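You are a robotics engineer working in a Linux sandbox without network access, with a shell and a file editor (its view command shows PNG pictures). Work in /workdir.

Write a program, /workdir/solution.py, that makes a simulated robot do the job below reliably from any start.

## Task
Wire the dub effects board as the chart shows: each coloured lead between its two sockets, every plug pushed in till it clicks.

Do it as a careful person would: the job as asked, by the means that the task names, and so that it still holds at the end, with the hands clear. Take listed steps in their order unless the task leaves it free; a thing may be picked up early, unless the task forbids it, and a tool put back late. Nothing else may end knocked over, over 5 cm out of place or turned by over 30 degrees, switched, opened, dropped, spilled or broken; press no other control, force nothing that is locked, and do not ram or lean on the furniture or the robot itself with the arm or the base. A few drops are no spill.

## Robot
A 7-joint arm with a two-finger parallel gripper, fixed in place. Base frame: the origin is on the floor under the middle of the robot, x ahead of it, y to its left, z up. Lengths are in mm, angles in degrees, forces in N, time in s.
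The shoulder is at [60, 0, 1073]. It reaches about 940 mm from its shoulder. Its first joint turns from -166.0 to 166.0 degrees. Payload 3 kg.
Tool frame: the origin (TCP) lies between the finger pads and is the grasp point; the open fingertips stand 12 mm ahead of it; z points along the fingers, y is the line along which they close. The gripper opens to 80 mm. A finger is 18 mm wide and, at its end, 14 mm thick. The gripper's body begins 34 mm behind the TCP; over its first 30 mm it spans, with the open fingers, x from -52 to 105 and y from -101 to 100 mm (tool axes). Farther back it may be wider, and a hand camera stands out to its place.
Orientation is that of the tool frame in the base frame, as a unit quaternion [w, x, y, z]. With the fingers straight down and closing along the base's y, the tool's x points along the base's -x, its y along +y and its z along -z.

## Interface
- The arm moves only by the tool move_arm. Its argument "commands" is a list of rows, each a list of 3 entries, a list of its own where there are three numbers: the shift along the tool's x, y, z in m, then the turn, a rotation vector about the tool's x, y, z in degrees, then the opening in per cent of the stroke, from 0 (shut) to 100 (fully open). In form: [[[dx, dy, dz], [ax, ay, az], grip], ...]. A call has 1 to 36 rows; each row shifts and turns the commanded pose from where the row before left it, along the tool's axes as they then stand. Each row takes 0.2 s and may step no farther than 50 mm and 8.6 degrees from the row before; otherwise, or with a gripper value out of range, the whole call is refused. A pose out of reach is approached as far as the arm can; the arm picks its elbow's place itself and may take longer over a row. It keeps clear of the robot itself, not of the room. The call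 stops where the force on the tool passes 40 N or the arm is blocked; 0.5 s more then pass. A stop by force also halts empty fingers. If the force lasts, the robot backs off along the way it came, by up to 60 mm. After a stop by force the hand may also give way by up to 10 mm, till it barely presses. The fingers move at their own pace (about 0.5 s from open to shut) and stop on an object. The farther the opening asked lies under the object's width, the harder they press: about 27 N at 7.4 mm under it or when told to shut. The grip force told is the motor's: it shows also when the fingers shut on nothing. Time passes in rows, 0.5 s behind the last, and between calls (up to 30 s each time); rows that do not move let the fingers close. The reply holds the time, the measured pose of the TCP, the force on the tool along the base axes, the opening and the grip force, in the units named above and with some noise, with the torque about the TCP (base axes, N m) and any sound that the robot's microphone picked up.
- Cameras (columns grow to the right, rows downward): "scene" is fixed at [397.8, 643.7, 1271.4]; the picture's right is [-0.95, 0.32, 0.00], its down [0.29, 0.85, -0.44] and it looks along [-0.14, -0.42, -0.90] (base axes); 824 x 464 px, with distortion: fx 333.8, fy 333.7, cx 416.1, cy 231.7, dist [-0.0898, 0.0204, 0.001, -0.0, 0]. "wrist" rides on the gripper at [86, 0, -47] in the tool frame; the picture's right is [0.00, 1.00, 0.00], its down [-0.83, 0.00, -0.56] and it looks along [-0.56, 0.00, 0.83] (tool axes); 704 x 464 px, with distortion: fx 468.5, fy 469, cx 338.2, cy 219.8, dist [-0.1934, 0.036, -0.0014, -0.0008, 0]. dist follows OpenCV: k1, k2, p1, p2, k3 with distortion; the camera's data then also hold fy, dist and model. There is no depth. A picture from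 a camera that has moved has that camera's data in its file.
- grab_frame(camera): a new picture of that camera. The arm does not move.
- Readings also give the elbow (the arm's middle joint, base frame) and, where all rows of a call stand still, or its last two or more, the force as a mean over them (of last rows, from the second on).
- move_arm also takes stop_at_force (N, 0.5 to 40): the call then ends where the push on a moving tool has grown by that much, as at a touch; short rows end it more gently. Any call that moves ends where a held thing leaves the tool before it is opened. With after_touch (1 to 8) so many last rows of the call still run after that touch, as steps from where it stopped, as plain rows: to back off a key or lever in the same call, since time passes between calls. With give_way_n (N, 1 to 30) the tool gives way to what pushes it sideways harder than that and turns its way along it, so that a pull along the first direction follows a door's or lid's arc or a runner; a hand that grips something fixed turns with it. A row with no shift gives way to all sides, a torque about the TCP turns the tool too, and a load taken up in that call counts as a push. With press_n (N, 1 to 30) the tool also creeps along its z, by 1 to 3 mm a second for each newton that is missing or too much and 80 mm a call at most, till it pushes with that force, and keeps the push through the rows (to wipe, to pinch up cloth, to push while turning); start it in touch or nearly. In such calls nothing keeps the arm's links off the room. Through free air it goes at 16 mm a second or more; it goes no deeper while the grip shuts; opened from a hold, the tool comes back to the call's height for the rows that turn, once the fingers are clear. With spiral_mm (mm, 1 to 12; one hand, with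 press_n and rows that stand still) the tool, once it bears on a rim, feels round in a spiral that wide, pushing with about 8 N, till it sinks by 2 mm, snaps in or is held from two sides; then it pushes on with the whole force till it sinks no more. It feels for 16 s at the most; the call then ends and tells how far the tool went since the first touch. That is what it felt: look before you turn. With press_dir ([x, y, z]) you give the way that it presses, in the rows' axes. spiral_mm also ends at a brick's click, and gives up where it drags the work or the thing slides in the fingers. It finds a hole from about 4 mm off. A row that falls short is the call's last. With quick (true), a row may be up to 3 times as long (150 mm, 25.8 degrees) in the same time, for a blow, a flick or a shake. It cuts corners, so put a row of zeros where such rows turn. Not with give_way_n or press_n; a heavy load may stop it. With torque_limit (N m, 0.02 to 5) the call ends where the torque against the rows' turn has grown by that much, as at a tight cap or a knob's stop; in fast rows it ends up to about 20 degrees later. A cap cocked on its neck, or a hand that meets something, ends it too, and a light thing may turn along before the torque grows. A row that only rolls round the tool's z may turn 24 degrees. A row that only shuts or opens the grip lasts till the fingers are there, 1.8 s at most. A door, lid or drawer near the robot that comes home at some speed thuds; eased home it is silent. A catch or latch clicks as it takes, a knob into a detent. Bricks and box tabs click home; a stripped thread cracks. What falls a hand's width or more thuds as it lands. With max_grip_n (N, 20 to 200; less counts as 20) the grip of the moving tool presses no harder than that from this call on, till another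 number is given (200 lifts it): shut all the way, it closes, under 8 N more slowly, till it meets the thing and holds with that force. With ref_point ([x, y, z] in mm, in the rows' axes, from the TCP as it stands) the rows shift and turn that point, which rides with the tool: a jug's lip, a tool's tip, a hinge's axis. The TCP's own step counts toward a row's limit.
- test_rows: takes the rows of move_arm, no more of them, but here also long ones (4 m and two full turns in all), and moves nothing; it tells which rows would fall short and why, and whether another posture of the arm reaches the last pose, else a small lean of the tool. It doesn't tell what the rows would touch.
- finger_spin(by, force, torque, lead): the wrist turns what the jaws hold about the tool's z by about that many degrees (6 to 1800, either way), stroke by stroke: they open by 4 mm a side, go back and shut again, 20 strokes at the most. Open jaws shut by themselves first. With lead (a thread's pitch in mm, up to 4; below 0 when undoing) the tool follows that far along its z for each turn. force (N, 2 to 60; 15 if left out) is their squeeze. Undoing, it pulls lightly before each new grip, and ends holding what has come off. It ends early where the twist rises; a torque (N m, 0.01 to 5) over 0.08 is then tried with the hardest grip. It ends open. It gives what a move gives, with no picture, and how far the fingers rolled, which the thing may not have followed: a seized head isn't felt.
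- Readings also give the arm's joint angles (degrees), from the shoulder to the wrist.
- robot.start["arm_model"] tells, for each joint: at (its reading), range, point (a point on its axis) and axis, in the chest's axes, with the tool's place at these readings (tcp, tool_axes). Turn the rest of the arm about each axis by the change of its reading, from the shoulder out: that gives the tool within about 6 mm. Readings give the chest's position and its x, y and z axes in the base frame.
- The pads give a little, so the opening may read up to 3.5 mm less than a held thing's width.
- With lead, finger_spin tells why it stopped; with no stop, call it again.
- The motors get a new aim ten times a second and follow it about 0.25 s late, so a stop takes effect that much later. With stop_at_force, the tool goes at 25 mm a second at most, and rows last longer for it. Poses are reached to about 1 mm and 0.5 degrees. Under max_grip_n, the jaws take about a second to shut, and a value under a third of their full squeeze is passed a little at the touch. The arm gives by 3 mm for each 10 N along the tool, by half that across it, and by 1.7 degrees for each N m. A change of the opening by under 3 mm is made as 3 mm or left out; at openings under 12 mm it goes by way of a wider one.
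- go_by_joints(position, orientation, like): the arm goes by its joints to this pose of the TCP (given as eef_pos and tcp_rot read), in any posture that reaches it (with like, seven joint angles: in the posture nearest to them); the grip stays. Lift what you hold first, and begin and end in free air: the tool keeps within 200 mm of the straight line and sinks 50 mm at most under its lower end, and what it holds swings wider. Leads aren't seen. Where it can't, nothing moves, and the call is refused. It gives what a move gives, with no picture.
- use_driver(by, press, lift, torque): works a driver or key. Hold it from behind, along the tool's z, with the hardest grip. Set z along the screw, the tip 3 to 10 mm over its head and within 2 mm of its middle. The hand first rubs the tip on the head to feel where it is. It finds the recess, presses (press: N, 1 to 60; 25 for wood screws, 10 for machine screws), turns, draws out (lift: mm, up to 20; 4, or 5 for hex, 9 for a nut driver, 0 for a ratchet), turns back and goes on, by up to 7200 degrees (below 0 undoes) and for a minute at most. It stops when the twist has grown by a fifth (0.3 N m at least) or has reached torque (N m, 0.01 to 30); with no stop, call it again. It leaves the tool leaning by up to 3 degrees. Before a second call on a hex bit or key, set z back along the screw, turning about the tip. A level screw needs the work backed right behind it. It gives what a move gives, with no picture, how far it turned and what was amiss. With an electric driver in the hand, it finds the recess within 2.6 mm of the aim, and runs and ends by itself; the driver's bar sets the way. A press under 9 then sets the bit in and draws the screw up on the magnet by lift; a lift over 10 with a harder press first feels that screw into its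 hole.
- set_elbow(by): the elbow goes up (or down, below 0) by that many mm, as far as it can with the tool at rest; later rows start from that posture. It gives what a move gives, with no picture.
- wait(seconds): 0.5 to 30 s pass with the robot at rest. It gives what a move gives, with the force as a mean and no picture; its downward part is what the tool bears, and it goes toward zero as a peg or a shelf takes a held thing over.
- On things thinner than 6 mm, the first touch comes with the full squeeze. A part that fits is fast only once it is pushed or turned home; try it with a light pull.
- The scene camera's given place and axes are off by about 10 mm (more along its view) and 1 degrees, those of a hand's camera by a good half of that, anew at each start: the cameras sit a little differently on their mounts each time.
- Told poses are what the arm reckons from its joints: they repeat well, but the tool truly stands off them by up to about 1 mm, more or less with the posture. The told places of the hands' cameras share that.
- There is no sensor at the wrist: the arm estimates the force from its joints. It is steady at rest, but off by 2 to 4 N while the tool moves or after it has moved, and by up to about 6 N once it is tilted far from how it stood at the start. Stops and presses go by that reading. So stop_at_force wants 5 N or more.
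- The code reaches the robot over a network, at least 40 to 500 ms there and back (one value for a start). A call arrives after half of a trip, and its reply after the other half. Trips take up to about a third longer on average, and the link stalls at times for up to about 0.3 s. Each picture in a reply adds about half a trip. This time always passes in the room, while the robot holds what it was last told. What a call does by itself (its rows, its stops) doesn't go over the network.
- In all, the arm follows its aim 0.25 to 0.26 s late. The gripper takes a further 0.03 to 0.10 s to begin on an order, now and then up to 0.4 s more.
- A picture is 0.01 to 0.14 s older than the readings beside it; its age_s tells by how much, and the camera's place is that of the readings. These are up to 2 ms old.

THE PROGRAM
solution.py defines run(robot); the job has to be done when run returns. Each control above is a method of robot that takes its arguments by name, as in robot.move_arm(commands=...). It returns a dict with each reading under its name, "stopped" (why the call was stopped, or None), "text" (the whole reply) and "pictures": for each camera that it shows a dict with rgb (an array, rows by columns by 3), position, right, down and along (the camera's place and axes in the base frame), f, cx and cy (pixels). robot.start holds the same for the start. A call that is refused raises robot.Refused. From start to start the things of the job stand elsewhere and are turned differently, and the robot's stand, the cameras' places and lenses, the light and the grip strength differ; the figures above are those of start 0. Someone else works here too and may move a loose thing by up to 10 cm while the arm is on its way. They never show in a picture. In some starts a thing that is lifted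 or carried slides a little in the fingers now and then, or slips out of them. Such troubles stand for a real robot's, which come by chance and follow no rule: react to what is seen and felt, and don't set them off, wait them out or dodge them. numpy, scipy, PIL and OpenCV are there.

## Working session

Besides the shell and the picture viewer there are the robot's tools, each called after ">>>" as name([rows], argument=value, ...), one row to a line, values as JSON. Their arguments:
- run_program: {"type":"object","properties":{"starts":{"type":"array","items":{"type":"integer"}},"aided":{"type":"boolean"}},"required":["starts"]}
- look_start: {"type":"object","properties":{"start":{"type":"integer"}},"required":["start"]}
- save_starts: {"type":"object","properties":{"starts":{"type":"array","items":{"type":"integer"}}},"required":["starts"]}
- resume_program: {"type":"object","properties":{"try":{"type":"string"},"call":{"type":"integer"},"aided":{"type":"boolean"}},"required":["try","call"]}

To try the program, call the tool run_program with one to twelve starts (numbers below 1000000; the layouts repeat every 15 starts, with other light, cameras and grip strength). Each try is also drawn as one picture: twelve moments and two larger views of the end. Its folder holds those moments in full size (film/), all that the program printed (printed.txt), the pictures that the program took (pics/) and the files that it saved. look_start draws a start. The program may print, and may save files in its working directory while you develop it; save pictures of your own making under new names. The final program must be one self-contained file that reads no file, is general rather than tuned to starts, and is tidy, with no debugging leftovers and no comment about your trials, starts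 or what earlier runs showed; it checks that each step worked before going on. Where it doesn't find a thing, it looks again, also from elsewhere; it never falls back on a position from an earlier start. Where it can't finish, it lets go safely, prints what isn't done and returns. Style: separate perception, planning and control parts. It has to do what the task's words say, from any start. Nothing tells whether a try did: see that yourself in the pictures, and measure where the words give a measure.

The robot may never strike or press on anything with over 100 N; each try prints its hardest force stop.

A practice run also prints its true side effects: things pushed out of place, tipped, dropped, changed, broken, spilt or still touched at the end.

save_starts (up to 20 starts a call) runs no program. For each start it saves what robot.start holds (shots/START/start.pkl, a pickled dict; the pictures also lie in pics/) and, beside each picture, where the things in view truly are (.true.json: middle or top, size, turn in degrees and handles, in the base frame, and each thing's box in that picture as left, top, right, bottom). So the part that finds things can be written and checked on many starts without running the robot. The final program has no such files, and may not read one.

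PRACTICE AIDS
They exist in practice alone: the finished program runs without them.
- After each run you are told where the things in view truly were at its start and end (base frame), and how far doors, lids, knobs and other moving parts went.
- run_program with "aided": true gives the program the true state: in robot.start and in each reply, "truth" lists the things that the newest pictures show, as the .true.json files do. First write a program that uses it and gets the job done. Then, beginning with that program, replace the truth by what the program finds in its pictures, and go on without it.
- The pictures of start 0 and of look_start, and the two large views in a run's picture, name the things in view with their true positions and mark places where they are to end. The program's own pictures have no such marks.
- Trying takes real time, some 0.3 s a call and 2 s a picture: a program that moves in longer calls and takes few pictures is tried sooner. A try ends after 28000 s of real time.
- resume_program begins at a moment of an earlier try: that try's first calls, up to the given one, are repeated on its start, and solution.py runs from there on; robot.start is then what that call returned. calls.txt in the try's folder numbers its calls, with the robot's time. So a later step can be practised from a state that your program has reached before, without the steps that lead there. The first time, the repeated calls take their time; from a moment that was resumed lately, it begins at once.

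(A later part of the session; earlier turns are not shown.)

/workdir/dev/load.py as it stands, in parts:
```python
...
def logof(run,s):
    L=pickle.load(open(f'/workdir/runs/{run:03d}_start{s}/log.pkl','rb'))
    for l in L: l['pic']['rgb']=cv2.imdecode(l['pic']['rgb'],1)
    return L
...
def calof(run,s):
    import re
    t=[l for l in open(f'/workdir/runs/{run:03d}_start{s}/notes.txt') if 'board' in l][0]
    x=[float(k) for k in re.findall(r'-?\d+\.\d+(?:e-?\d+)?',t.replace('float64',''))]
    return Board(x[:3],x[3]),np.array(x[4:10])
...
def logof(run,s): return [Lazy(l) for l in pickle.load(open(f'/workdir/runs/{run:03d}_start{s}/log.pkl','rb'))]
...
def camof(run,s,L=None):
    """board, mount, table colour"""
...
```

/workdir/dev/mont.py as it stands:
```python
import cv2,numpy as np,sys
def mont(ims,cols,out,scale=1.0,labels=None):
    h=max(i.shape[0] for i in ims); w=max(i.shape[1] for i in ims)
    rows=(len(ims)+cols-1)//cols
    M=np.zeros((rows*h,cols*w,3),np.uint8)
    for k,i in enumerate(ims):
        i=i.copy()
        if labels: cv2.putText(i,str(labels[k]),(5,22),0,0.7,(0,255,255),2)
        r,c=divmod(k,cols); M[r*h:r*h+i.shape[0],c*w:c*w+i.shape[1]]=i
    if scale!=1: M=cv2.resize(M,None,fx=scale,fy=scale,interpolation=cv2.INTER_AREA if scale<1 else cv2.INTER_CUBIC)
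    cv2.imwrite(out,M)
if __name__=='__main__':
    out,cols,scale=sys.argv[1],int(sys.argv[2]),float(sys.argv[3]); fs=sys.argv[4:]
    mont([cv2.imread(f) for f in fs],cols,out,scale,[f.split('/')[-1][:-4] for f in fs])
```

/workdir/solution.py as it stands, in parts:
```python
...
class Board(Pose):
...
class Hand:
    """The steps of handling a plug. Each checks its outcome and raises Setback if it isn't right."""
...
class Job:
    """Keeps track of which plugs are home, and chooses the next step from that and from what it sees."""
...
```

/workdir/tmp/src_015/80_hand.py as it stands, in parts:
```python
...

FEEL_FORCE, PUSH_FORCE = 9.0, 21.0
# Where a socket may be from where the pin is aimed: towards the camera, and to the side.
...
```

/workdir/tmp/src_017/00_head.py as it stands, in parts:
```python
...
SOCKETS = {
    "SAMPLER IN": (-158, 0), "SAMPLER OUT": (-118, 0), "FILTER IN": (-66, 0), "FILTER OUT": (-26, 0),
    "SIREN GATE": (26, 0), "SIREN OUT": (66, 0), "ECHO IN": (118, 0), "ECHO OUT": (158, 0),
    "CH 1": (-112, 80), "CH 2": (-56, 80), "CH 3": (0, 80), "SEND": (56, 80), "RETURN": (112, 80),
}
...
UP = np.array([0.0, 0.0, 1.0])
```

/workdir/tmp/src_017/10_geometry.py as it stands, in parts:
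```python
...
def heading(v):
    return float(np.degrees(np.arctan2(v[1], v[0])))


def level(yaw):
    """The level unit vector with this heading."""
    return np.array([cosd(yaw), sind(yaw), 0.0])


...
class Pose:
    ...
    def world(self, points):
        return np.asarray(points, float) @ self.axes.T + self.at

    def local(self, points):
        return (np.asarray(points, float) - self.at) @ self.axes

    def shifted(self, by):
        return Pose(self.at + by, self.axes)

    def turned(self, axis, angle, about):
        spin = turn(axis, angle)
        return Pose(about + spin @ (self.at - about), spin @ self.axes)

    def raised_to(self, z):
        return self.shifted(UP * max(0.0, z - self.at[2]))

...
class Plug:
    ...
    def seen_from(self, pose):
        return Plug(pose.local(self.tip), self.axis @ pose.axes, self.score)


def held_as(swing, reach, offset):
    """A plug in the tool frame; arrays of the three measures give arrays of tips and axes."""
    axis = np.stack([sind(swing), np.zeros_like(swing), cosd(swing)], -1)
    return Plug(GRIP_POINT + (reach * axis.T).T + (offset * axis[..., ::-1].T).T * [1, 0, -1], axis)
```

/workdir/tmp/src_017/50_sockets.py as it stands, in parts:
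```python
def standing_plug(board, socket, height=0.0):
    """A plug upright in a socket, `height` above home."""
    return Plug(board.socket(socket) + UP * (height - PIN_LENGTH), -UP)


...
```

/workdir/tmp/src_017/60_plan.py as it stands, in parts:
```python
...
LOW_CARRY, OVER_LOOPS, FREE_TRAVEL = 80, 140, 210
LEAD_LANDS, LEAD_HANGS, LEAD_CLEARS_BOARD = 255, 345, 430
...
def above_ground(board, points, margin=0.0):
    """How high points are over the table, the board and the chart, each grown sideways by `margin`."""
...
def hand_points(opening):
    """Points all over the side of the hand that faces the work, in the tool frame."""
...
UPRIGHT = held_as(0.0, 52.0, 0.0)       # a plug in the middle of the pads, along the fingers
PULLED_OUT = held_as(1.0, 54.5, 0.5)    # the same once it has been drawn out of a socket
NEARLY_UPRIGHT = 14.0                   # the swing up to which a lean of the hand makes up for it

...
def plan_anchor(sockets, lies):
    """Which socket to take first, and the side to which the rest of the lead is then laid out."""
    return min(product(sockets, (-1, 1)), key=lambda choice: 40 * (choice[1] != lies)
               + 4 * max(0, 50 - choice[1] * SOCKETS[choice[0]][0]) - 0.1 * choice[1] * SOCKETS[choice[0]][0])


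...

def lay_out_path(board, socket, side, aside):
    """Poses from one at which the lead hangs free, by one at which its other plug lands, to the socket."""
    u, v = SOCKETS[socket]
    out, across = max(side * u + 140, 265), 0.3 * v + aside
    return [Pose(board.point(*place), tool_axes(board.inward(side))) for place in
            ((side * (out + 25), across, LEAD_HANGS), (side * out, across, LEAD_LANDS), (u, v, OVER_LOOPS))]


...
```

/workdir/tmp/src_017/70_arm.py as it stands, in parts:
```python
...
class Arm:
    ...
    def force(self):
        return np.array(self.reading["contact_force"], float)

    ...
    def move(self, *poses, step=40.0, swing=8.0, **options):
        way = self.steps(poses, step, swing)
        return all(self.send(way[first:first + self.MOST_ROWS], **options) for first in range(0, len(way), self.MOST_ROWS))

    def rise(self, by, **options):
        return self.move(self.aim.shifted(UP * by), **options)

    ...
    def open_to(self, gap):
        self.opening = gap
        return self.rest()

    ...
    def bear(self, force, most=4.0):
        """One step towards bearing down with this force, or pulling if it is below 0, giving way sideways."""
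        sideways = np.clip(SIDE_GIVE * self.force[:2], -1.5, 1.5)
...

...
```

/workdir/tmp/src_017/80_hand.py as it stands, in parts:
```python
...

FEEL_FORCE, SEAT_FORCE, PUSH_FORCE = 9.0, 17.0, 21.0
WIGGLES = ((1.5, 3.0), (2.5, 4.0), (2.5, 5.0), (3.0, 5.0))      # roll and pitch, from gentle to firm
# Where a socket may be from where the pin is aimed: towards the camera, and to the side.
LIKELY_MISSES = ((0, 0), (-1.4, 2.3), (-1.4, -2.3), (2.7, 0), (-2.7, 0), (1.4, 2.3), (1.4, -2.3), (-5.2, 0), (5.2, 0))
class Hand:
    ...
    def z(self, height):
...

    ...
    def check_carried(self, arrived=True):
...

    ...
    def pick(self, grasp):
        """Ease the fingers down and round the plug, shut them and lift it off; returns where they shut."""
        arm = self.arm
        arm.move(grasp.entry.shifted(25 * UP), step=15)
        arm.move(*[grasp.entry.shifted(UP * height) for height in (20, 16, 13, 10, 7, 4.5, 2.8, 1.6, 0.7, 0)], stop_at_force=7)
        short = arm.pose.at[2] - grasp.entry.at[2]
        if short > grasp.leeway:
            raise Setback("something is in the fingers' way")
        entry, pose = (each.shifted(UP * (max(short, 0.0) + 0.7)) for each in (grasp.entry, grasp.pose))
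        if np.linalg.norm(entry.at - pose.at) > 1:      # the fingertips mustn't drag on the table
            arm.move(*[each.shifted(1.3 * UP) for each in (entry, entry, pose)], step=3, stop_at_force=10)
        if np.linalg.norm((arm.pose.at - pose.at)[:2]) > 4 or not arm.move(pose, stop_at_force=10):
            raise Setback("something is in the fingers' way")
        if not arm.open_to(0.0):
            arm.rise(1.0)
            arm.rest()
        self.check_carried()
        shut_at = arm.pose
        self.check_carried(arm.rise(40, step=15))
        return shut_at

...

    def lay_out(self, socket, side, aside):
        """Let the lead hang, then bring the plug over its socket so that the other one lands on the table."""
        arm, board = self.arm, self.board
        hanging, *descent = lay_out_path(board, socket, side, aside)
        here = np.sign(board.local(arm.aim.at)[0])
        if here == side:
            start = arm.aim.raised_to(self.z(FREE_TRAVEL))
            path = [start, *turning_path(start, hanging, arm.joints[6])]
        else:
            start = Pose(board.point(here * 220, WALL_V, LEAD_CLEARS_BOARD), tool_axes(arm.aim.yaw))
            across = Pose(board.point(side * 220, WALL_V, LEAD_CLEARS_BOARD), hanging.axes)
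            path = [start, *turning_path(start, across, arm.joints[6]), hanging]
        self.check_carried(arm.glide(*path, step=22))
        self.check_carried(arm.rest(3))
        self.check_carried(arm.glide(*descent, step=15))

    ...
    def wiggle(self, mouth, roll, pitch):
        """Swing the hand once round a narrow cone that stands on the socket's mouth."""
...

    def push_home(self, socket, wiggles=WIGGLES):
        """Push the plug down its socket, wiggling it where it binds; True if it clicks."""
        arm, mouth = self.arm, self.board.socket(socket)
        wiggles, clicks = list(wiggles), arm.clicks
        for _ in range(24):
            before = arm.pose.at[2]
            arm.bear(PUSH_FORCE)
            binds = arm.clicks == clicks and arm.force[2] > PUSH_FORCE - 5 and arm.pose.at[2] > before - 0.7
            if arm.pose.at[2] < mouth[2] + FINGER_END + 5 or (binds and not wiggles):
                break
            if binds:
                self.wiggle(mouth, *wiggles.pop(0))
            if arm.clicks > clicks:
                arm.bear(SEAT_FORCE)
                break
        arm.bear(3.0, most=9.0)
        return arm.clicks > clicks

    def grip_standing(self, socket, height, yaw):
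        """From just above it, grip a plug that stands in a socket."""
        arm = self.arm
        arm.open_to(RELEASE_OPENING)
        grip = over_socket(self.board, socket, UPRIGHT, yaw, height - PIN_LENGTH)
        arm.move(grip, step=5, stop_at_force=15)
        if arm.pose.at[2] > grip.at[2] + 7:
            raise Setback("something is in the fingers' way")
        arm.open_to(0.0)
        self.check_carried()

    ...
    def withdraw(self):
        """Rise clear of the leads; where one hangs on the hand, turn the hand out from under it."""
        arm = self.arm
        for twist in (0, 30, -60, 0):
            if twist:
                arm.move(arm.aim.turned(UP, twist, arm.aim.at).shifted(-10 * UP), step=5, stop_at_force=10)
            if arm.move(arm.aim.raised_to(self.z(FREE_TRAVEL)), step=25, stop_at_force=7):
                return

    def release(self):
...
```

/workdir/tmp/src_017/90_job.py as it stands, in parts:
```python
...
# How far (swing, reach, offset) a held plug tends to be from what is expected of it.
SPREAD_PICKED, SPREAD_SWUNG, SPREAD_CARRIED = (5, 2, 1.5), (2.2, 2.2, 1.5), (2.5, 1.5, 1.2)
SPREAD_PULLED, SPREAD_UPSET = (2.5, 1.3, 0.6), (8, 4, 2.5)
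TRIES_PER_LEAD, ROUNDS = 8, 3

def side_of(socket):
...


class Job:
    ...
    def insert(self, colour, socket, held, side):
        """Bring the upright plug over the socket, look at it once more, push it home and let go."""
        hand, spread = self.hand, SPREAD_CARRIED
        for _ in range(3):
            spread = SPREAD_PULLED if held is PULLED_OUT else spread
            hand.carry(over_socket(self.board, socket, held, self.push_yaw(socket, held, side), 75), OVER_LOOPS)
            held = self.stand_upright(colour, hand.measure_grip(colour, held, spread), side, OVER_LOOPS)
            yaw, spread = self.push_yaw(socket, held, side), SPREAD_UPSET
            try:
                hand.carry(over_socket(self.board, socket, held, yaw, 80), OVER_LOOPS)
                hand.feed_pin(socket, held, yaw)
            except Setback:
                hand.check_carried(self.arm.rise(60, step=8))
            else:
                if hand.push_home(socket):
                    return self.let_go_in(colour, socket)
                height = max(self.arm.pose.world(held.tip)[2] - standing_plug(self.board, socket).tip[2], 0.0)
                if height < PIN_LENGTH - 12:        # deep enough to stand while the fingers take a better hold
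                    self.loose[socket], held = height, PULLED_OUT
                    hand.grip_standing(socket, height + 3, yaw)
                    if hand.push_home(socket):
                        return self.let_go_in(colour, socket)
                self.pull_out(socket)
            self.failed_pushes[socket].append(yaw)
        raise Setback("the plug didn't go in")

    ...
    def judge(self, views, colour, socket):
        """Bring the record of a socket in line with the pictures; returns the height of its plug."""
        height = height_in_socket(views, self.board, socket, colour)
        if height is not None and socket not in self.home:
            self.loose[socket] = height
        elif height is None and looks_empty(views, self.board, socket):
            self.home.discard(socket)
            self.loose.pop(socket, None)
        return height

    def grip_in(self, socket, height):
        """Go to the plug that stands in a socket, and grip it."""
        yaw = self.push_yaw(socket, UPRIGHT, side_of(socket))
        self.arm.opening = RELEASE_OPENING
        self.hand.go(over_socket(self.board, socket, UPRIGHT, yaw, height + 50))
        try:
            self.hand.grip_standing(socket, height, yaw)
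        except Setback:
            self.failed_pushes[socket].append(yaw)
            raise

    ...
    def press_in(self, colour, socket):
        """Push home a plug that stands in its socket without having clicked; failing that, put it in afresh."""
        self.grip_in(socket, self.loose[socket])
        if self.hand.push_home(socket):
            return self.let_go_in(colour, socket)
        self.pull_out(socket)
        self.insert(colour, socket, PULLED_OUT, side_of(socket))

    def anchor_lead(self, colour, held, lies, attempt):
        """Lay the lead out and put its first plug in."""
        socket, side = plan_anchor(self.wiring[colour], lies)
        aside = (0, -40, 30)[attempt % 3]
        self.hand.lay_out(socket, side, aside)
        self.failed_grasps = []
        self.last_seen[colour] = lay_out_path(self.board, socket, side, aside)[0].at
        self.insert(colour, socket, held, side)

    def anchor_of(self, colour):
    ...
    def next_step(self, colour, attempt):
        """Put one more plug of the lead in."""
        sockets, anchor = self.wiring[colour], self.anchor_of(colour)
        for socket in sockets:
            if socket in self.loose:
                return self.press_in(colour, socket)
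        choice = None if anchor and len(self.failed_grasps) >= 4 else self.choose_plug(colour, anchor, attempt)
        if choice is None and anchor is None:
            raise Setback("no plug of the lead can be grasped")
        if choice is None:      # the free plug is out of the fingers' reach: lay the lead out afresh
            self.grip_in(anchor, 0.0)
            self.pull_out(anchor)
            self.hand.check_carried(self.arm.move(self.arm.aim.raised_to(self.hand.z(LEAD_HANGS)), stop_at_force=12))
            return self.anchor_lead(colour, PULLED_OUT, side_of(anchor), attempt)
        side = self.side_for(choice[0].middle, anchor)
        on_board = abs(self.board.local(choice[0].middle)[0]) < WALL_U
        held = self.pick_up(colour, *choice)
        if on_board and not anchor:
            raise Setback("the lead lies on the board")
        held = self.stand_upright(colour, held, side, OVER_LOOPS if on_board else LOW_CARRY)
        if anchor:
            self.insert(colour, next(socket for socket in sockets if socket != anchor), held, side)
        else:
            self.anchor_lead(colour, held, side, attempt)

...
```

```bash
cd /workdir && cat > dev/sub.py <<'E'
def sub(p,*pairs):
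    p='/workdir/src/'+p; s=open(p).read()
    for a,b in pairs:
        assert s.count(a)==1,(p,a,s.count(a))
        s=s.replace(a,b)
    open(p,'w').write(s)
E
python3 - <<'E'
import sys; sys.path.insert(0,'dev')
from sub import sub
sub('60_plan.py',
("PULLED_OUT = held_as(1.0, 54.5, 0.5)    # the same once it has been drawn out of a socket\n",""),
('''def lay_out_path(board, socket, side, aside):''','''def lay_out_path(board, socket, side, farther, aside):'''),
("max(side * u + 140, 265), 0.3","max(side * u + 140, 265) + farther, 0.3"),
)
sub('80_hand.py',
("def lay_out(self, socket, side, aside):","def lay_out(self, side, hanging, *descent):"),
('''        hanging, *descent = lay_out_path(board, socket, side, aside)
''',''),
('''WIGGLES = ((1.5, 3.0), (2.5, 4.0), (2.5, 5.0), (3.0, 5.0))      # roll and pitch, from gentle to firm
''','''WIGGLES = ((1.5, 3.0), (2.5, 3.0), (3.0, 5.0))      # roll and pitch, from gentle to firm
# Ways out from under a cord that hangs on the hand: towards the camera, to the side, and a twist.
ESCAPES = ((0, 0, 0), (-90, 0, 0), (0, 60, 30), (0, -120, -60), (110, 60, 30))
'''),
('''        wiggles, clicks = list(wiggles), arm.clicks
''','''        wiggles, clicks, force = list(wiggles), arm.clicks, PUSH_FORCE
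'''),
('''            arm.bear(PUSH_FORCE)
            binds = arm.clicks == clicks and arm.force[2] > PUSH_FORCE - 5 and''','''            arm.bear(force)
            binds = arm.clicks == clicks and arm.force[2] > force - 5 and'''),
('''                self.wiggle(mouth, *wiggles.pop(0))
''','''                self.wiggle(mouth, *wiggles.pop(0))
                force += 2.5        # cords under the hand take up some of the push
'''),
('''        """From just above it, grip a plug that stands in a socket."""''','''        """From just above it, grip a plug that stands in a socket; returns it in the tool frame."""'''),
('''        arm.open_to(0.0)
        self.check_carried()

    def pull_out''','''        arm.open_to(0.0)
        self.check_carried()
        plug = standing_plug(self.board, socket, height).seen_from(arm.pose)
        return held_as(plug.swing, plug.reach, plug.offset)

    def pull_out'''),
('''        """Rise clear of the leads; where one hangs on the hand, turn the hand out from under it."""
        arm = self.arm
        for twist in (0, 30, -60, 0):
            if twist:
                arm.move(arm.aim.turned(UP, twist, arm.aim.at).shifted(-10 * UP), step=5, stop_at_force=10)
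            if arm.move(arm.aim.raised_to(self.z(FREE_TRAVEL)), step=25, stop_at_force=7):
                return
''','''        """Rise clear of the leads; where one hangs on the hand, draw the hand out from under it."""
        arm, top = self.arm, self.z(FREE_TRAVEL)
        for ahead, aside, twist in ESCAPES:
            if arm.move(arm.aim.raised_to(top), step=25, stop_at_force=7):
                return
            slack = arm.aim.shifted(-15 * UP)
            out = slack.turned(UP, twist, slack.at).shifted(ahead * level(slack.yaw) + aside * level(slack.yaw + 90))
            if above_ground(self.board, out.world(hand_points(arm.opening)), 10.0).min() > 10:
                arm.move(slack, out, step=10, stop_at_force=10)
        arm.move(arm.aim.raised_to(top), step=4)
'''),
)
sub('90_job.py',
("SPREAD_PICKED, SPREAD_SWUNG, SPREAD_CARRIED = (5, 2, 1.5), (2.2, 2.2, 1.5), (2.5, 1.5, 1.2)\nSPREAD_PULLED, SPREAD_UPSET = (2.5, 1.3, 0.6), (8, 4, 2.5)\n",
 "SPREAD_PICKED, SPREAD_SWUNG = (5, 2, 1.5), (2.2, 2.2, 1.5)\nSPREAD_CARRIED, SPREAD_UPSET = (2.5, 1.4, 0.8), (6, 3, 2)\n"),
("            spread = SPREAD_PULLED if held is PULLED_OUT else spread\n",""),
('''                    self.loose[socket], held = height, PULLED_OUT
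                    hand.grip_standing(socket, height + 3, yaw)
''','''                    self.loose[socket] = height
                    held = hand.grip_standing(socket, height + 3, yaw)
'''),
('''        """Go to the plug that stands in a socket, and grip it."""''','''        """Go to the plug that stands in a socket and grip it; returns it in the tool frame."""'''),
("            self.hand.grip_standing(socket, height, yaw)\n","            return self.hand.grip_standing(socket, height, yaw)\n"),
("        self.grip_in(socket, self.loose[socket])\n","        held = self.grip_in(socket, self.loose[socket])\n"),
("self.insert(colour, socket, PULLED_OUT, side_of(socket))","self.insert(colour, socket, held, side_of(socket))"),
('''    def anchor_lead(self, colour, held, lies, attempt):
        """Lay the lead out and put its first plug in."""
        socket, side = plan_anchor(self.wiring[colour], lies)
        aside = (0, -40, 30)[attempt % 3]
        self.hand.lay_out(socket, side, aside)
        self.failed_grasps = []
        self.last_seen[colour] = lay_out_path(self.board, socket, side, aside)[0].at
        self.insert(colour, socket, held, side)
''','''    def anchor_lead(self, colour, held, lies, attempt, farther=0.0):
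        """Lay the lead out and put its first plug in."""
        socket, side = plan_anchor(self.wiring[colour], lies)
        path = lay_out_path(self.board, socket, side, farther, (0, -40, 30)[attempt % 3])
        self.hand.lay_out(side, *path)
        self.failed_grasps = []
        self.last_seen[colour] = path[0].at - side * farther * self.board.axes[:, 0]
        self.insert(colour, socket, held, side)

    def lay_out_afresh(self, colour, anchor, attempt):
        """Pull the first plug out again and lay the lead out farther from the board."""
        held = self.grip_in(anchor, 0.0)
        self.pull_out(anchor)
        self.hand.check_carried(self.arm.move(self.arm.aim.raised_to(self.hand.z(LEAD_HANGS)), stop_at_force=12))
        self.anchor_lead(colour, held, side_of(anchor), attempt, farther=90.0)
'''),
('''        if choice is None:      # the free plug is out of the fingers' reach: lay the lead out afresh
            self.grip_in(anchor, 0.0)
            self.pull_out(anchor)
            self.hand.check_carried(self.arm.move(self.arm.aim.raised_to(self.hand.z(LEAD_HANGS)), stop_at_force=12))
            return self.anchor_lead(colour, PULLED_OUT, side_of(anchor), attempt)
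''','''        if choice is None:
            return self.lay_out_afresh(colour, anchor, attempt)
'''),
)
E
grep -n "find_board" runs/017_start15/notes.txt runs/017_start12/notes.txt; sed -n 470,476p runs/017_start15/calls.txt | cut -c1-150; sed -n 566,573p runs/017_start12/calls.txt | cut -c1-150
```

```text
runs/017_start15/notes.txt:1:[12] find_board [403.71014135299265, 433.9341018662209, 770.312225877701] -44.98070341355619 [-0.7630202449220169, -4.466095780707325, -5.333627928195351, -0.0019052960141706416, -0.00151226648725334, -0.004623447204909183]
runs/017_start12/notes.txt:1:[11] find_board [474.8849853616449, 432.81192010738334, 769.9833578795746] -44.975772766522404 [-0.7021390072822287, 3.1061973766619757, 7.404059633090426, -0.0045034382077299585, 0.006722696174152951, 0.015420223133793098]
470 952.1 s move_arm
471 956.6 s move_arm
472 957.0 s grab_frame
473 958.8 s move_arm
474 960.7 s move_arm
475 962.4 s move_arm
476 964.9 s move_arm
566 1189.1 s go_by_joints
567 1193.7 s move_arm
568 1194.1 s grab_frame
569 1197.7 s move_arm
570 1198.1 s grab_frame
571 1201.7 s move_arm
572 1202.7 s move_arm
573 1206.8 s move_arm
```

```bash
cd /workdir && cat > dev/resume.sh <<'E'
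#!/bin/bash
# resume.sh RUN START 'python statements using j' : builds a solution that goes on from a logged state
cd /workdir; cat src/*.py dev/trace.py > solution.py
python3 - "$1" "$2" "$3" >> solution.py <<'P'
import sys
exec(open('/workdir/dev/load.py').read())
b,m,tc=camof(int(sys.argv[1]),int(sys.argv[2]))
print(f'''
def _do(j):
    j.board=Board({list(map(float,b.at))},{b.yaw}); j.hand=Hand(j.arm,j.board); j.arm.mount=np.array({list(map(float,m))}); j.arm.table_colour=np.array({list(map(float,tc))})
    j.wiring=dict(red=["SAMPLER OUT","FILTER IN"],yellow=["FILTER OUT","CH 1"],green=["SIREN OUT","CH 2"],white=["ECHO OUT","RETURN"],blue=["ECHO IN","SEND"])
    ALL={{s for p in j.wiring.values() for s in p}}; _G['r'].state.setdefault('time',0); _G['colour']='red'
    {sys.argv[3]}
Job.do=_do; _CAP=9999
''')
P
python3 -c "import solution"
E
chmod +x dev/resume.sh; dev/resume.sh 17 15 'j.home=ALL-{"FILTER OUT"}; j.hand.withdraw(); j.inspect()'; tail -8 solution.py
```

```text
def _do(j):
    j.board=Board([403.71014135299265, 433.9341018662209, 770.312225877701],-44.980703413556185); j.hand=Hand(j.arm,j.board); j.arm.mount=np.array([-0.7630202449220169, -4.466095780707325, -5.333627928195351, -0.0019052960141706416, -0.00151226648725334, -0.004623447204909183]); j.arm.table_colour=np.array([173.0304932735426, 174.2780269058296, 141.98385650224216])
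    j.wiring=dict(red=["SAMPLER OUT","FILTER IN"],yellow=["FILTER OUT","CH 1"],green=["SIREN OUT","CH 2"],white=["ECHO OUT","RETURN"],blue=["ECHO IN","SEND"])
    ALL={s for p in j.wiring.values() for s in p}; _G['r'].state.setdefault('time',0); _G['colour']='red'
    j.home=ALL-{"FILTER OUT"}; j.hand.withdraw(); j.inspect()
Job.do=_do; _CAP=9999
```

>>> resume_program(try="017_start15", call=472, aided=true)

```text
start 15: the program ran to its end; ended at 1000 s after 17 calls; force stops 0; side effects: none; picture: runs/018_start15/film.png
truly, at the start (base frame, mm): green patch lead middle [153.0, 749.0, 733.0]; green plug middle [38.0, 724.0, 737.0], turned -68.0 degrees; green plug middle [53.0, 687.0, 737.0], turned -68.0 degrees; white patch lead middle [246.0, 746.0, 733.0]; white plug middle [143.0, 688.0, 737.0], turned -51.0 degrees; white plug middle [168.0, 657.0, 737.0], turned -51.0 degrees; red patch lead middle [309.0, 645.0, 733.0]; red plug middle [207.0, 616.0, 737.0], turned -80.0 degrees; red plug middle [213.0, 577.0, 737.0], turned -80.0 degrees; blue patch lead middle [596.0, 309.0, 733.0]; blue plug middle [508.0, 231.0, 737.0], turned -37.0 degrees; blue plug middle [539.0, 206.0, 737.0], turned -38.0 degrees; yellow patch lead middle [659.0, 202.0, 733.0]; yellow plug middle [558.0, 143.0, 737.0], turned -50.0 degrees; yellow plug middle [583.0, 112.0, 737.0], turned -50.0 degrees
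truly, at the end (base frame, mm): green patch lead middle [428.0, 482.0, 880.0]; green plug middle [451.0, 387.0, 780.0], turned -9.0 degrees; green plug middle [421.0, 529.0, 779.0], turned 46.0 degrees; white patch lead middle [578.0, 353.0, 823.0]; white plug middle [540.0, 410.0, 779.0], turned 91.0 degrees; white plug middle [516.0, 321.0, 779.0], turned -119.0 degrees; red patch lead middle [282.0, 486.0, 826.0]; red plug middle [321.0, 516.0, 779.0], turned 32.0 degrees; red plug middle [358.0, 479.0, 779.0], turned 87.0 degrees; blue patch lead middle [536.0, 403.0, 812.0]; blue plug middle [501.0, 450.0, 779.0], turned 180.0 degrees; blue plug middle [488.0, 349.0, 779.0], turned -118.0 degrees; yellow patch lead middle [266.0, 521.0, 797.0]; yellow plug middle [165.0, 409.0, 696.0], turned -34.0 degrees; yellow plug middle [381.0, 568.0, 779.0], turned 59.0 degrees
Not done: the yellow lead
```

```bash
cd /workdir && cut -c1-190 runs/018_start15/moves.txt; cut -c1-250 runs/018_start15/notes.txt | tail -5
```

```text
[1] withdraw move_arm 5 t959 aim[-105.1   79.    96. ] at[-104.7   78.8  100.9] F[ 0.1 -1.6 -4.7] gap23.7 q(75,33,-17,104,19,44,-88)  stopped in row 1: the force on the tool 
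[2] withdraw move_arm 3 t960 aim[-104.7   78.8  100.9] at[-104.7   78.7   87.4] F[0.2 0.2 1.5] gap23.7 q(75,34,-17,104,19,43,-88)  
[3] withdraw move_arm 5 t962 aim[-104.7   78.8   85.9] at[-105.2   78.4   99.5] F[ 0.5 -2.1 -2.3] gap23.7 q(74,33,-16,104,18,44,-87)  stopped in row 1: the force on the tool 
[4] withdraw move_arm 11 t967 aim[-105.2   78.4   99.5] at[-169.6   77.7   79.7] F[ 3.  -0.9 -1.7] gap23.7 q(76,37,-12,101,20,42,-82)  stopped in row 10: the force on the tool
[5] withdraw move_arm 6 t968 aim[-169.6   77.7   79.7] at[-168.9   76.7   83. ] F[ 1.4 -2.  -3.1] gap23.7 q(75,36,-12,101,20,42,-82)  stopped in row 1: the force on the tool 
[6] withdraw move_arm 8 t971 aim[-168.9   76.7   83. ] at[-168.3   94.    63.2] F[ 2.5 -2.5 -2.8] gap23.7 q(72,41,-9,96,18,44,-90)  stopped in row 5: the force on the tool 
[7] withdraw move_arm 6 t973 aim[-168.3   94.    63.2] at[-166.4   91.5   71.4] F[ 2.  -3.4 -2.7] gap23.7 q(71,40,-8,97,19,44,-91)  stopped in row 1: the force on the tool 
[8] withdraw move_arm 14 t979 aim[-166.4   91.5   71.4] at[-152.7  -27.1   58. ] F[-0.2  0.5  0.3] gap23.7 q(90,26,-21,128,27,22,-35)  
[9] withdraw move_arm 7 t986 aim[-153.   -27.7   56.4] at[-153.9  -27.6  210.9] F[ 0.2 -0.1  1.3] gap23.7 q(98,7,-31,127,8,40,-20)  
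[10] inspect go_by_joints 0 t988 aim[-153.   -27.7  210. ] at[-153.2  -27.6  210.4] F[ 1.9  0.9 -0.2] gap23.7 q(71,6,-4,127,3,39,-17)  
[11] inspect move_arm 9 t991 aim[-153.2  -27.6  210.4] at[ 54.9 -57.3 220.3] F[-0.8 -0.6  0.3] gap80.0 q(58,-6,-14,140,10,40,-58)  
[13] inspect move_arm 10 t995 aim[ 55.8 -57.1 219.5] at[  -0.4 -111.3  220.1] F[ 1.8 -1.5  0.9] gap80.0 q(52,-15,2,152,-2,34,10)  
[15] inspect move_arm 10 t998 aim[   0.  -111.1  219.5] at[-56.6 -57.1 220.1] F[ 0.8 -0.1  0.2] gap80.0 q(46,-3,15,136,-12,43,74)  
[17]  move_arm 2 t1000 aim[-55.8 -57.1 219.5] at[-56.9 -57.3 255.2] F[ 0.1 -0.9  0.4] gap80.0 q(46,-6,15,134,-10,48,72)  
[6]    ! move_arm stopped in row 5: the force on the tool changed by as much as was aske  t971 at(-168,94,63) F(0,-4,-3) gap23.7 q(72,41,-9,96,18,44,-90)
[7]    ! move_arm stopped in row 1: the force on the tool changed by as much as was aske  t973 at(-166,92,71) F(-1,-4,-3) gap23.7 q(71,40,-8,97,19,44,-91)
[16] height_in_socket SIREN OUT 2.5
[16] inspect 9 {} [] (67,0,10) (-55,79,9) (113,79,9) (159,-1,9) (-117,0,9) (-64,0,9) (57,80,9) (120,0,9) (-151,-186,-74) (-111,79,9)
[17] END t1000 at(-57,-57,255) F(-1,-1,0) gap80.0 q(46,-6,15,134,-10,48,72) cpu2
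```

View /workdir/runs/018_start15/film.png

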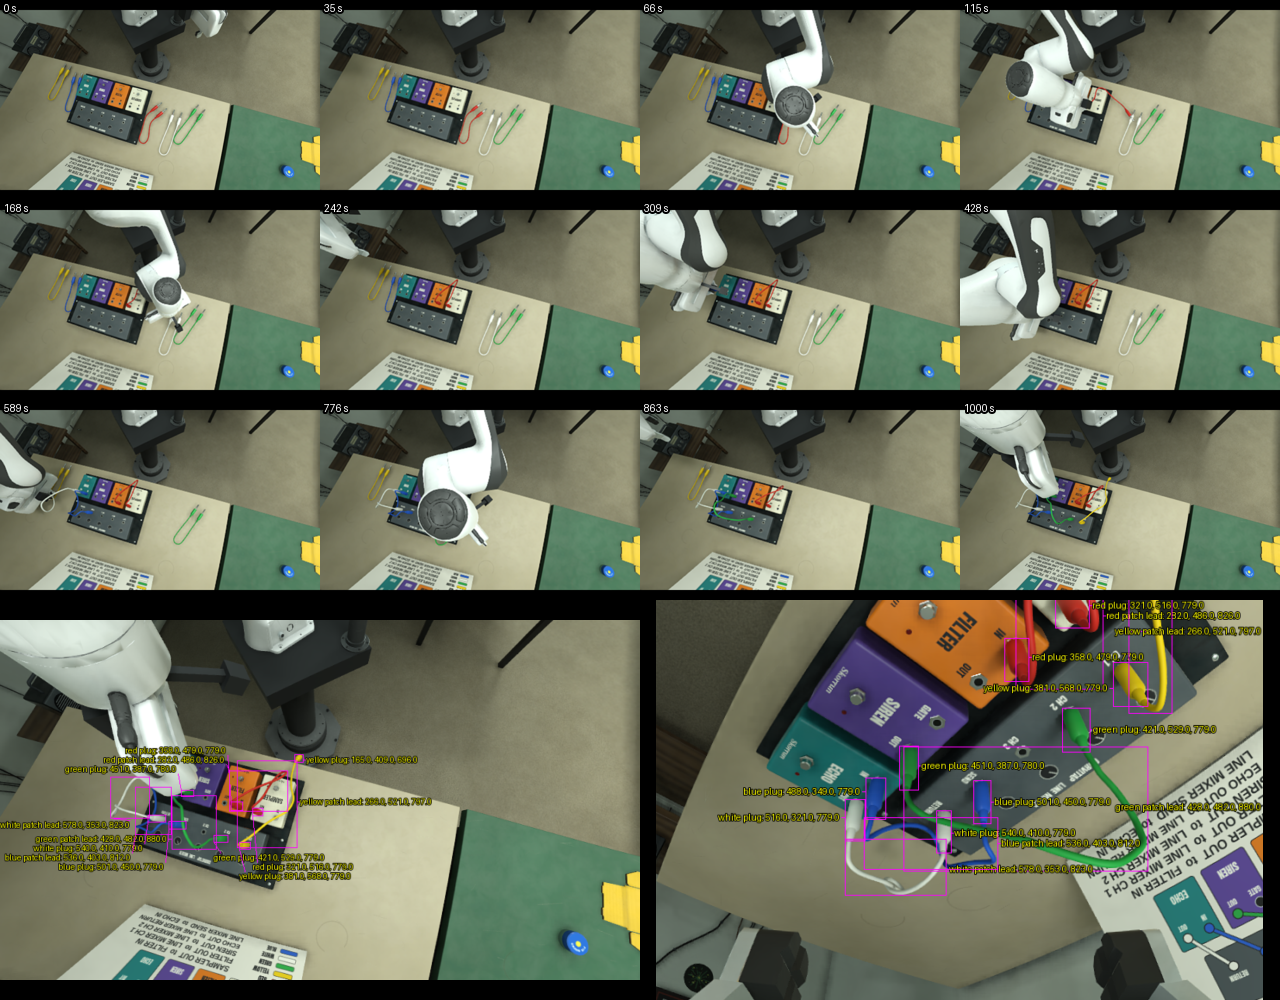

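```bash
cd /workdir && python3 - <<'E'
import sys; sys.path.insert(0,'dev')
from sub import sub
sub('80_hand.py',
('''# Ways out from under a cord that hangs on the hand: towards the camera, to the side, and a twist.
ESCAPES = ((0, 0, 0), (-90, 0, 0), (0, 60, 30), (0, -120, -60), (110, 60, 30))
''','''# Ways out from under a cord that hangs on the hand: along its pull, away from the camera, and a twist.
ESCAPES = ((15, 0, 0), (50, 0, 0), (40, 40, 30), (0, 60, -60), (60, 0, 30))
'''),
('''        for ahead, aside, twist in ESCAPES:''','''        for along, back, twist in ESCAPES:'''),
('''            slack = arm.aim.shifted(-15 * UP)
            out = slack.turned(UP, twist, slack.at).shifted(ahead * level(slack.yaw) + aside * level(slack.yaw + 90))
''','''            taut = arm.force
            arm.rise(-12, step=6, stop_at_force=7)
            way = along * level(heading(taut - arm.force)) - back * level(arm.aim.yaw)
            out = arm.aim.turned(UP, twist, arm.aim.at).shifted(way)
'''),
("arm.move(slack, out, step=10","arm.move(out, step=10"))
E
dev/resume.sh 17 15 'j.home=ALL-{"FILTER OUT"}; j.hand.withdraw(); j.inspect()'
```

```text
(no output)
```

>>> resume_program(try="017_start15", call=472, aided=true)

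```text
start 15: the program ran to its end; ended at 994 s after 17 calls; force stops 0; side effects: none; picture: runs/019_start15/film.png
truly, at the start (base frame, mm): green patch lead middle [153.0, 749.0, 733.0]; green plug middle [38.0, 724.0, 737.0], turned -68.0 degrees; green plug middle [53.0, 687.0, 737.0], turned -68.0 degrees; white patch lead middle [246.0, 746.0, 733.0]; white plug middle [143.0, 688.0, 737.0], turned -51.0 degrees; white plug middle [168.0, 657.0, 737.0], turned -51.0 degrees; red patch lead middle [309.0, 645.0, 733.0]; red plug middle [207.0, 616.0, 737.0], turned -80.0 degrees; red plug middle [213.0, 577.0, 737.0], turned -80.0 degrees; blue patch lead middle [596.0, 309.0, 733.0]; blue plug middle [508.0, 231.0, 737.0], turned -37.0 degrees; blue plug middle [539.0, 206.0, 737.0], turned -38.0 degrees; yellow patch lead middle [659.0, 202.0, 733.0]; yellow plug middle [558.0, 143.0, 737.0], turned -50.0 degrees; yellow plug middle [583.0, 112.0, 737.0], turned -50.0 degrees
truly, at the end (base frame, mm): green patch lead middle [456.0, 467.0, 883.0]; green plug middle [451.0, 386.0, 780.0], turned -11.0 degrees; green plug middle [422.0, 529.0, 779.0], turned 44.0 degrees; white patch lead middle [578.0, 353.0, 823.0]; white plug middle [540.0, 410.0, 779.0], turned 91.0 degrees; white plug middle [516.0, 321.0, 779.0], turned -119.0 degrees; red patch lead middle [282.0, 488.0, 826.0]; red plug middle [321.0, 516.0, 779.0], turned 31.0 degrees; red plug middle [358.0, 479.0, 779.0], turned 87.0 degrees; blue patch lead middle [536.0, 403.0, 812.0]; blue plug middle [501.0, 450.0, 779.0], turned 180.0 degrees; blue plug middle [488.0, 349.0, 779.0], turned -118.0 degrees; yellow patch lead middle [326.0, 636.0, 779.0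]; yellow plug middle [180.0, 621.0, 738.0], turned -80.0 degrees; yellow plug middle [382.0, 569.0, 779.0], turned 59.0 degrees
Not done: the yellow lead
```

```bash
cd /workdir && cut -c1-190 runs/019_start15/moves.txt; cut -c1-250 runs/019_start15/notes.txt | tail -3
```

```text
[1] withdraw move_arm 5 t959 aim[-105.    79.    96.2] at[-105.    78.1  101.1] F[ 0.3 -1.4 -4.3] gap23.7 q(74,33,-17,105,19,44,-88)  stopped in row 1: the force on the tool 
[2] withdraw move_arm 2 t960 aim[-105.    78.1  101.1] at[-104.9   78.8   90.5] F[-0.1 -0.2  1.1] gap23.7 q(75,34,-17,104,18,43,-88)  
[3] withdraw move_arm 2 t962 aim[-105.    78.1   89.1] at[-100.6   64.    90.5] F[ 0.3 -0.   0.6] gap23.7 q(75,32,-17,108,18,42,-88)  
[4] withdraw move_arm 5 t964 aim[-100.8   63.7   89.1] at[-101.4   63.9  118.2] F[-0.2 -1.2 -2.1] gap23.7 q(74,29,-16,108,18,44,-87)  stopped in row 2: the force on the tool 
[5] withdraw move_arm 2 t966 aim[-101.4   63.9  118.2] at[-100.7   64.1  107.6] F[-0.6 -1.4  1.3] gap23.7 q(75,30,-16,108,17,44,-87)  
[6] withdraw move_arm 6 t968 aim[-101.4   63.9  106.2] at[-69.   83.6 102.7] F[-4.3 -0.4 -2.8] gap23.7 q(70,32,-15,105,18,45,-90)  stopped in row 6: the force on the tool 
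[7] withdraw move_arm 5 t970 aim[-69.   83.6 102.7] at[-71.3  81.  108.3] F[-2.5 -2.  -3.9] gap23.7 q(70,31,-15,105,18,45,-91)  stopped in row 1: the force on the tool 
[8] withdraw move_arm 2 t972 aim[-71.3  81.  108.3] at[-70.5  81.9  97.8] F[0.4 0.2 1. ] gap23.7 q(69,32,-14,105,18,44,-91)  
[9] withdraw move_arm 8 t975 aim[-71.3  81.   96.3] at[-141.4   56.2   97.2] F[0.3 1.  1.1] gap23.7 q(69,32,-7,105,12,46,-110)  
[10] withdraw move_arm 5 t981 aim[-142.5   56.3   96.3] at[-142.4   55.9  210.3] F[-1.1  1.4  0.1] gap23.7 q(70,22,-8,102,9,59,-107)  
[11] inspect move_arm 13 t985 aim[-142.5   56.3  210. ] at[ 55.1 -57.3 221.7] F[ 0.6 -0.4  0.4] gap80.0 q(62,-6,-17,140,8,40,-57)  
[13] inspect move_arm 10 t988 aim[ 55.8 -57.1 219.5] at[  -0.3 -110.9  221.6] F[ 0.8 -0.4  1.1] gap80.0 q(59,-16,-5,152,-6,34,13)  
[15] inspect move_arm 10 t992 aim[   0.  -111.1  219.5] at[-56.5 -57.1 220.6] F[1.6 0.4 0.9] gap80.0 q(54,-2,7,135,-14,44,75)  
[17]  move_arm 2 t994 aim[-55.8 -57.1 219.5] at[-56.1 -57.5 256.1] F[ 1.1 -0.   1. ] gap80.0 q(54,-6,8,133,-12,49,74)  
[16] height_in_socket SIREN OUT 2.5
[16] inspect 9 {} [] (67,0,10) (-54,80,9) (113,79,9) (159,-1,9) (-117,0,9) (-64,0,9) (57,80,9) (120,0,9) (-290,-26,-32) (-111,80,9)
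[17] END t994 at(-56,-58,256) F(1,-1,1) gap80.0 q(54,-6,8,133,-12,49,74) cpu1
```

```bash
cd /workdir && awk -F'[][]' '($2>=405 && $2<=426)' runs/017_start15/moves.txt | cut -c1-160; awk -F'[][]' '($2>=398 && $2<=430)' runs/017_start15/notes.txt | cut -c1-200; cat > tmp/t48.py <<'E'
exec(open('/workdir/dev/load.py').read())
run=int(sys.argv[1])
for s in eval(sys.argv[2]):
    L=logof(run,s); b,m=calof(run,s); H={}
    for l in L:
        for t in l['truth'] or []:
            if t['name'].endswith('plug') and t['tilt']<6 and 775<t['centre'][2]<790:
                p=b.local(t['centre']); k=min(SOCKETS,key=lambda k:np.hypot(*(p[:2]-SOCKETS[k])))
                z=t['centre'][2]-779
                if not H.get(k) or H[k][-1][1]!=z: H.setdefault(k,[]).append((l['call'],z))
    print(s,{k:v for k,v in H.items() if max(z for _,z in v)>0.5})
E
python3 tmp/t48.py 17 "9,10,11,12,13,14,15,16,37,39"
```

```text
[405] insert/feed_pin move_arm 5 t823 aim[ 72.6  -1.8 132.3] at[72.  -2.5 98.5] F[-1.1 -0.3  1.9] gap13.9 q(13,20,29,130,0,31,-79)  
[406] insert/feed_pin move_arm 5 t826 aim[72.6 -1.8 97.3] at[72.1 -2.5 59.6] F[-2.   1.4 -0.4] gap13.9 q(16,25,26,129,-2,26,-79)  
[407] insert/feed_pin move_arm 1 t827 aim[72.6 -1.8 59.3] at[72.4 -2.4 60. ] F[-2.1  1.3 -0.1] gap13.9 q(16,25,26,129,-2,26,-79)  
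[408] insert/feed_pin move_arm 8 t829 aim[72.4 -2.4 60. ] at[72.7 -1.5 51.5] F[0.4 1.1 0.4] gap13.9 q(16,27,25,129,-2,26,-79)  stopped in row 6: the force on th
[409] insert/feed_pin move_arm 1 t830 aim[72.7 -1.5 51.5] at[72.9 -1.4 48.7] F[1.1 0.6 0.6] gap13.9 q(16,27,25,129,-3,25,-79)  
[410] insert/feed_pin move_arm 1 t831 aim[72.8 -1.2 48. ] at[72.7 -1.5 45.3] F[-0.1 -0.5 -0.6] gap13.9 q(16,28,25,128,-3,25,-79)  
[411] insert/feed_pin move_arm 1 t832 aim[73.1 -1.  44.7] at[72.9 -1.4 42.8] F[ 0.1 -0.   3.2] gap13.9 q(16,28,25,128,-3,25,-79)  
[412] insert/push_home move_arm 1 t833 aim[73.1 -1.2 40.8] at[72.7 -1.2 39.8] F[-0.2 -0.9  5.7] gap13.9 q(16,28,25,128,-3,24,-79)  
[413] insert/push_home move_arm 1 t834 aim[73.1 -1.2 36.8] at[73.2 -1.3 36.3] F[0.1 0.1 6.7] gap13.9 q(16,29,25,128,-3,24,-79)  
[414] insert/push_home move_arm 1 t835 aim[73.1 -1.4 32.8] at[73.3 -1.  35.9] F[-0.7 -5.9 18. ] gap13.9 q(16,29,25,128,-3,24,-79)  
[415] insert/push_home move_arm 12 t839 aim[73.1 -1.4 28.8] at[73.8 -1.2 33.8] F[ 0.1 -4.1  9.5] gap13.9 q(16,29,24,128,-4,24,-78)  
[416] insert/push_home move_arm 1 t840 aim[73.1 -1.4 28.8] at[74.1 -1.5 30.3] F[-0.1 -2.1 11.2] gap13.9 q(17,30,24,128,-5,23,-78)  
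[417] insert/push_home move_arm 1 t841 aim[73.1 -2.4 24.8] at[73.7 -1.6 27.4] F[-0.8 -2.1 10.9] gap13.9 q(17,30,24,128,-5,22,-78)  
[418] insert/push_home move_arm 1 t842 aim[73.1 -2.9 20.9] at[73.7 -2.  24.4] F[ 0.1 -1.4 14.9] gap13.9 q(17,30,24,129,-5,21,-78) snap 
[419] insert/push_home move_arm 1 t843 aim[72.9 -3.4 16.9] at[73.7 -2.  24.3] F[-0.1 -1.1 14.7] gap13.9 q(17,30,24,129,-5,21,-78)  
[420] insert/push_home move_arm 1 t844 aim[72.9 -3.8 16.1] at[73.6 -2.1 24.3] F[0.5 3.  5. ] gap13.9 q(17,30,24,129,-5,21,-78)  
[421] insert/release move_arm 1 t846 aim[72.9 -4.1 20.8] at[73.8 -2.3 25.3] F[ 0.1 -0.8  3. ] gap23.7 q(18,30,23,129,-6,20,-77)  
[422] insert/release move_arm 18 t850 aim[72.9 -4.1 20.8] at[72.7 -4.3 91.2] F[ 0.   0.1 -0.4] gap23.7 q(12,21,30,130,0,30,-80)  
[424] release/withdraw move_arm 5 t857 aim[72.9 -4.1 90.8] at[ 73.1  -4.9 210.2] F[-0.6  0.7  0.3] gap23.7 q(8,6,34,127,9,46,-84)  
[425] wire/look_round go_by_joints 0 t859 aim[ 72.9  -4.1 210. ] at[ 73.4  -4.6 210.2] F[ 0.6 -0.7  1. ] gap23.7 q(53,5,-12,127,16,47,-89)  
[426] wire/look_round move_arm 17 t864 aim[ 73.4  -4.6 210.2] at[ 313.1 -151.7  207.4] F[-0.7 -0.1  0.6] gap79.8 q(35,-2,-22,134,0,56,3)  
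[399] held_plug sw9 reach46.7 grip(-5.6,6.6) tip[ 2.   0.2 52.7] sc1.26 n2 T:sw9 reach49.2 grip(-6.4,6.7) tip[ 1.2  0.4 55.3]
[403] held_plug sw10 reach46.7 grip(-5.8,6.7) tip[ 2.4 -0.  52.7] sc1.32 n2 T:sw9 reach49.1 grip(-5.5,6.6) tip[ 2.1  0.5 55. ]
[408]    ! move_arm stopped in row 6: the force on the tool changed by as much as was aske  t829 at(73,-1,51) F(1,0,0) gap13.9 q(16,27,25,129,-2,26,-79)
[411] feed_pin SIREN OUT yaw-15 t832 at(73,-1,43) F(0,0,3) gap13.9 q(16,28,25,128,-3,25,-79)
[418]    ! move_arm  snap t842 at(74,-2,24) F(-1,-1,15) gap13.9 q(17,30,24,129,-5,21,-78)
[420] push_home SIREN OUT True t844 at(74,-2,24) F(2,2,5) gap13.9 q(17,30,24,129,-5,21,-78)
[424] height_in_socket SIREN OUT 2.5
[424] wire green ======== t857 at(73,-5,210) F(0,1,0) gap23.7 q(8,6,34,127,9,46,-84)
[429] look_round yellow (354,-93,-32) ['(314,-94,-33)h-98d3s0.98', '(354,-98,-33)h-96d4s0.97'] T:(315,-97,-32)t90 (354,-101,-33)t90
9 {}
10 {}
11 {}
12 {'SIREN OUT': [(493, 1.0)]}
13 {'RETURN': [(339, 1.0)]}
14 {'SIREN OUT': [(402, 1.0)]}
15 {'CH 2': [(375, 0.0), (592, 1.0)], 'SIREN OUT': [(423, 1.0), (482, 2.0)]}
16 {}
37 {}
39 {'RETURN': [(313, 1.0)]}
```

```bash
cd /workdir && python3 - <<'E'
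import sys; sys.path.insert(0,'dev')
from sub import sub
sub('80_hand.py',
('''            taut = arm.force
            arm.rise(-12, step=6, stop_at_force=7)
            way = along * level(heading(taut - arm.force)) - back''','''            taut = arm.force
            arm.rise(-12, step=6, stop_at_force=7)
            pull += taut - arm.force
            way = along * level(heading(pull)) - back'''),
("arm, top = self.arm, self.z(FREE_TRAVEL)","arm, top, pull = self.arm, self.z(FREE_TRAVEL), np.zeros(3)"),
("((15, 0, 0), (50, 0, 0), (40, 40, 30), (0, 60, -60), (60, 0, 30))","((20, 0, 0), (35, 20, 0), (20, 50, -30), (0, 40, 60), (60, 0, -30))"),
('''            if arm.clicks > clicks:
                arm.bear(SEAT_FORCE)
                break
''','''            if arm.clicks > clicks:     # the click comes a little before the seat
                arm.bear(force)
                arm.bear(force)
                break
'''),
("FEEL_FORCE, SEAT_FORCE, PUSH_FORCE = 9.0, 17.0, 21.0","FEEL_FORCE, PUSH_FORCE = 9.0, 21.0"))
E
dev/resume.sh 17 15 'j.home=ALL-{"FILTER OUT"}; j.last_seen["yellow"]=j.board.point(-290,24,0); j.wire("yellow"); j.inspect()'; tail -3 runs/018_start15/calls.txt
```

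```text
487 998.1 s move_arm
488 998.4 s grab_frame
489 1000.2 s move_arm
```

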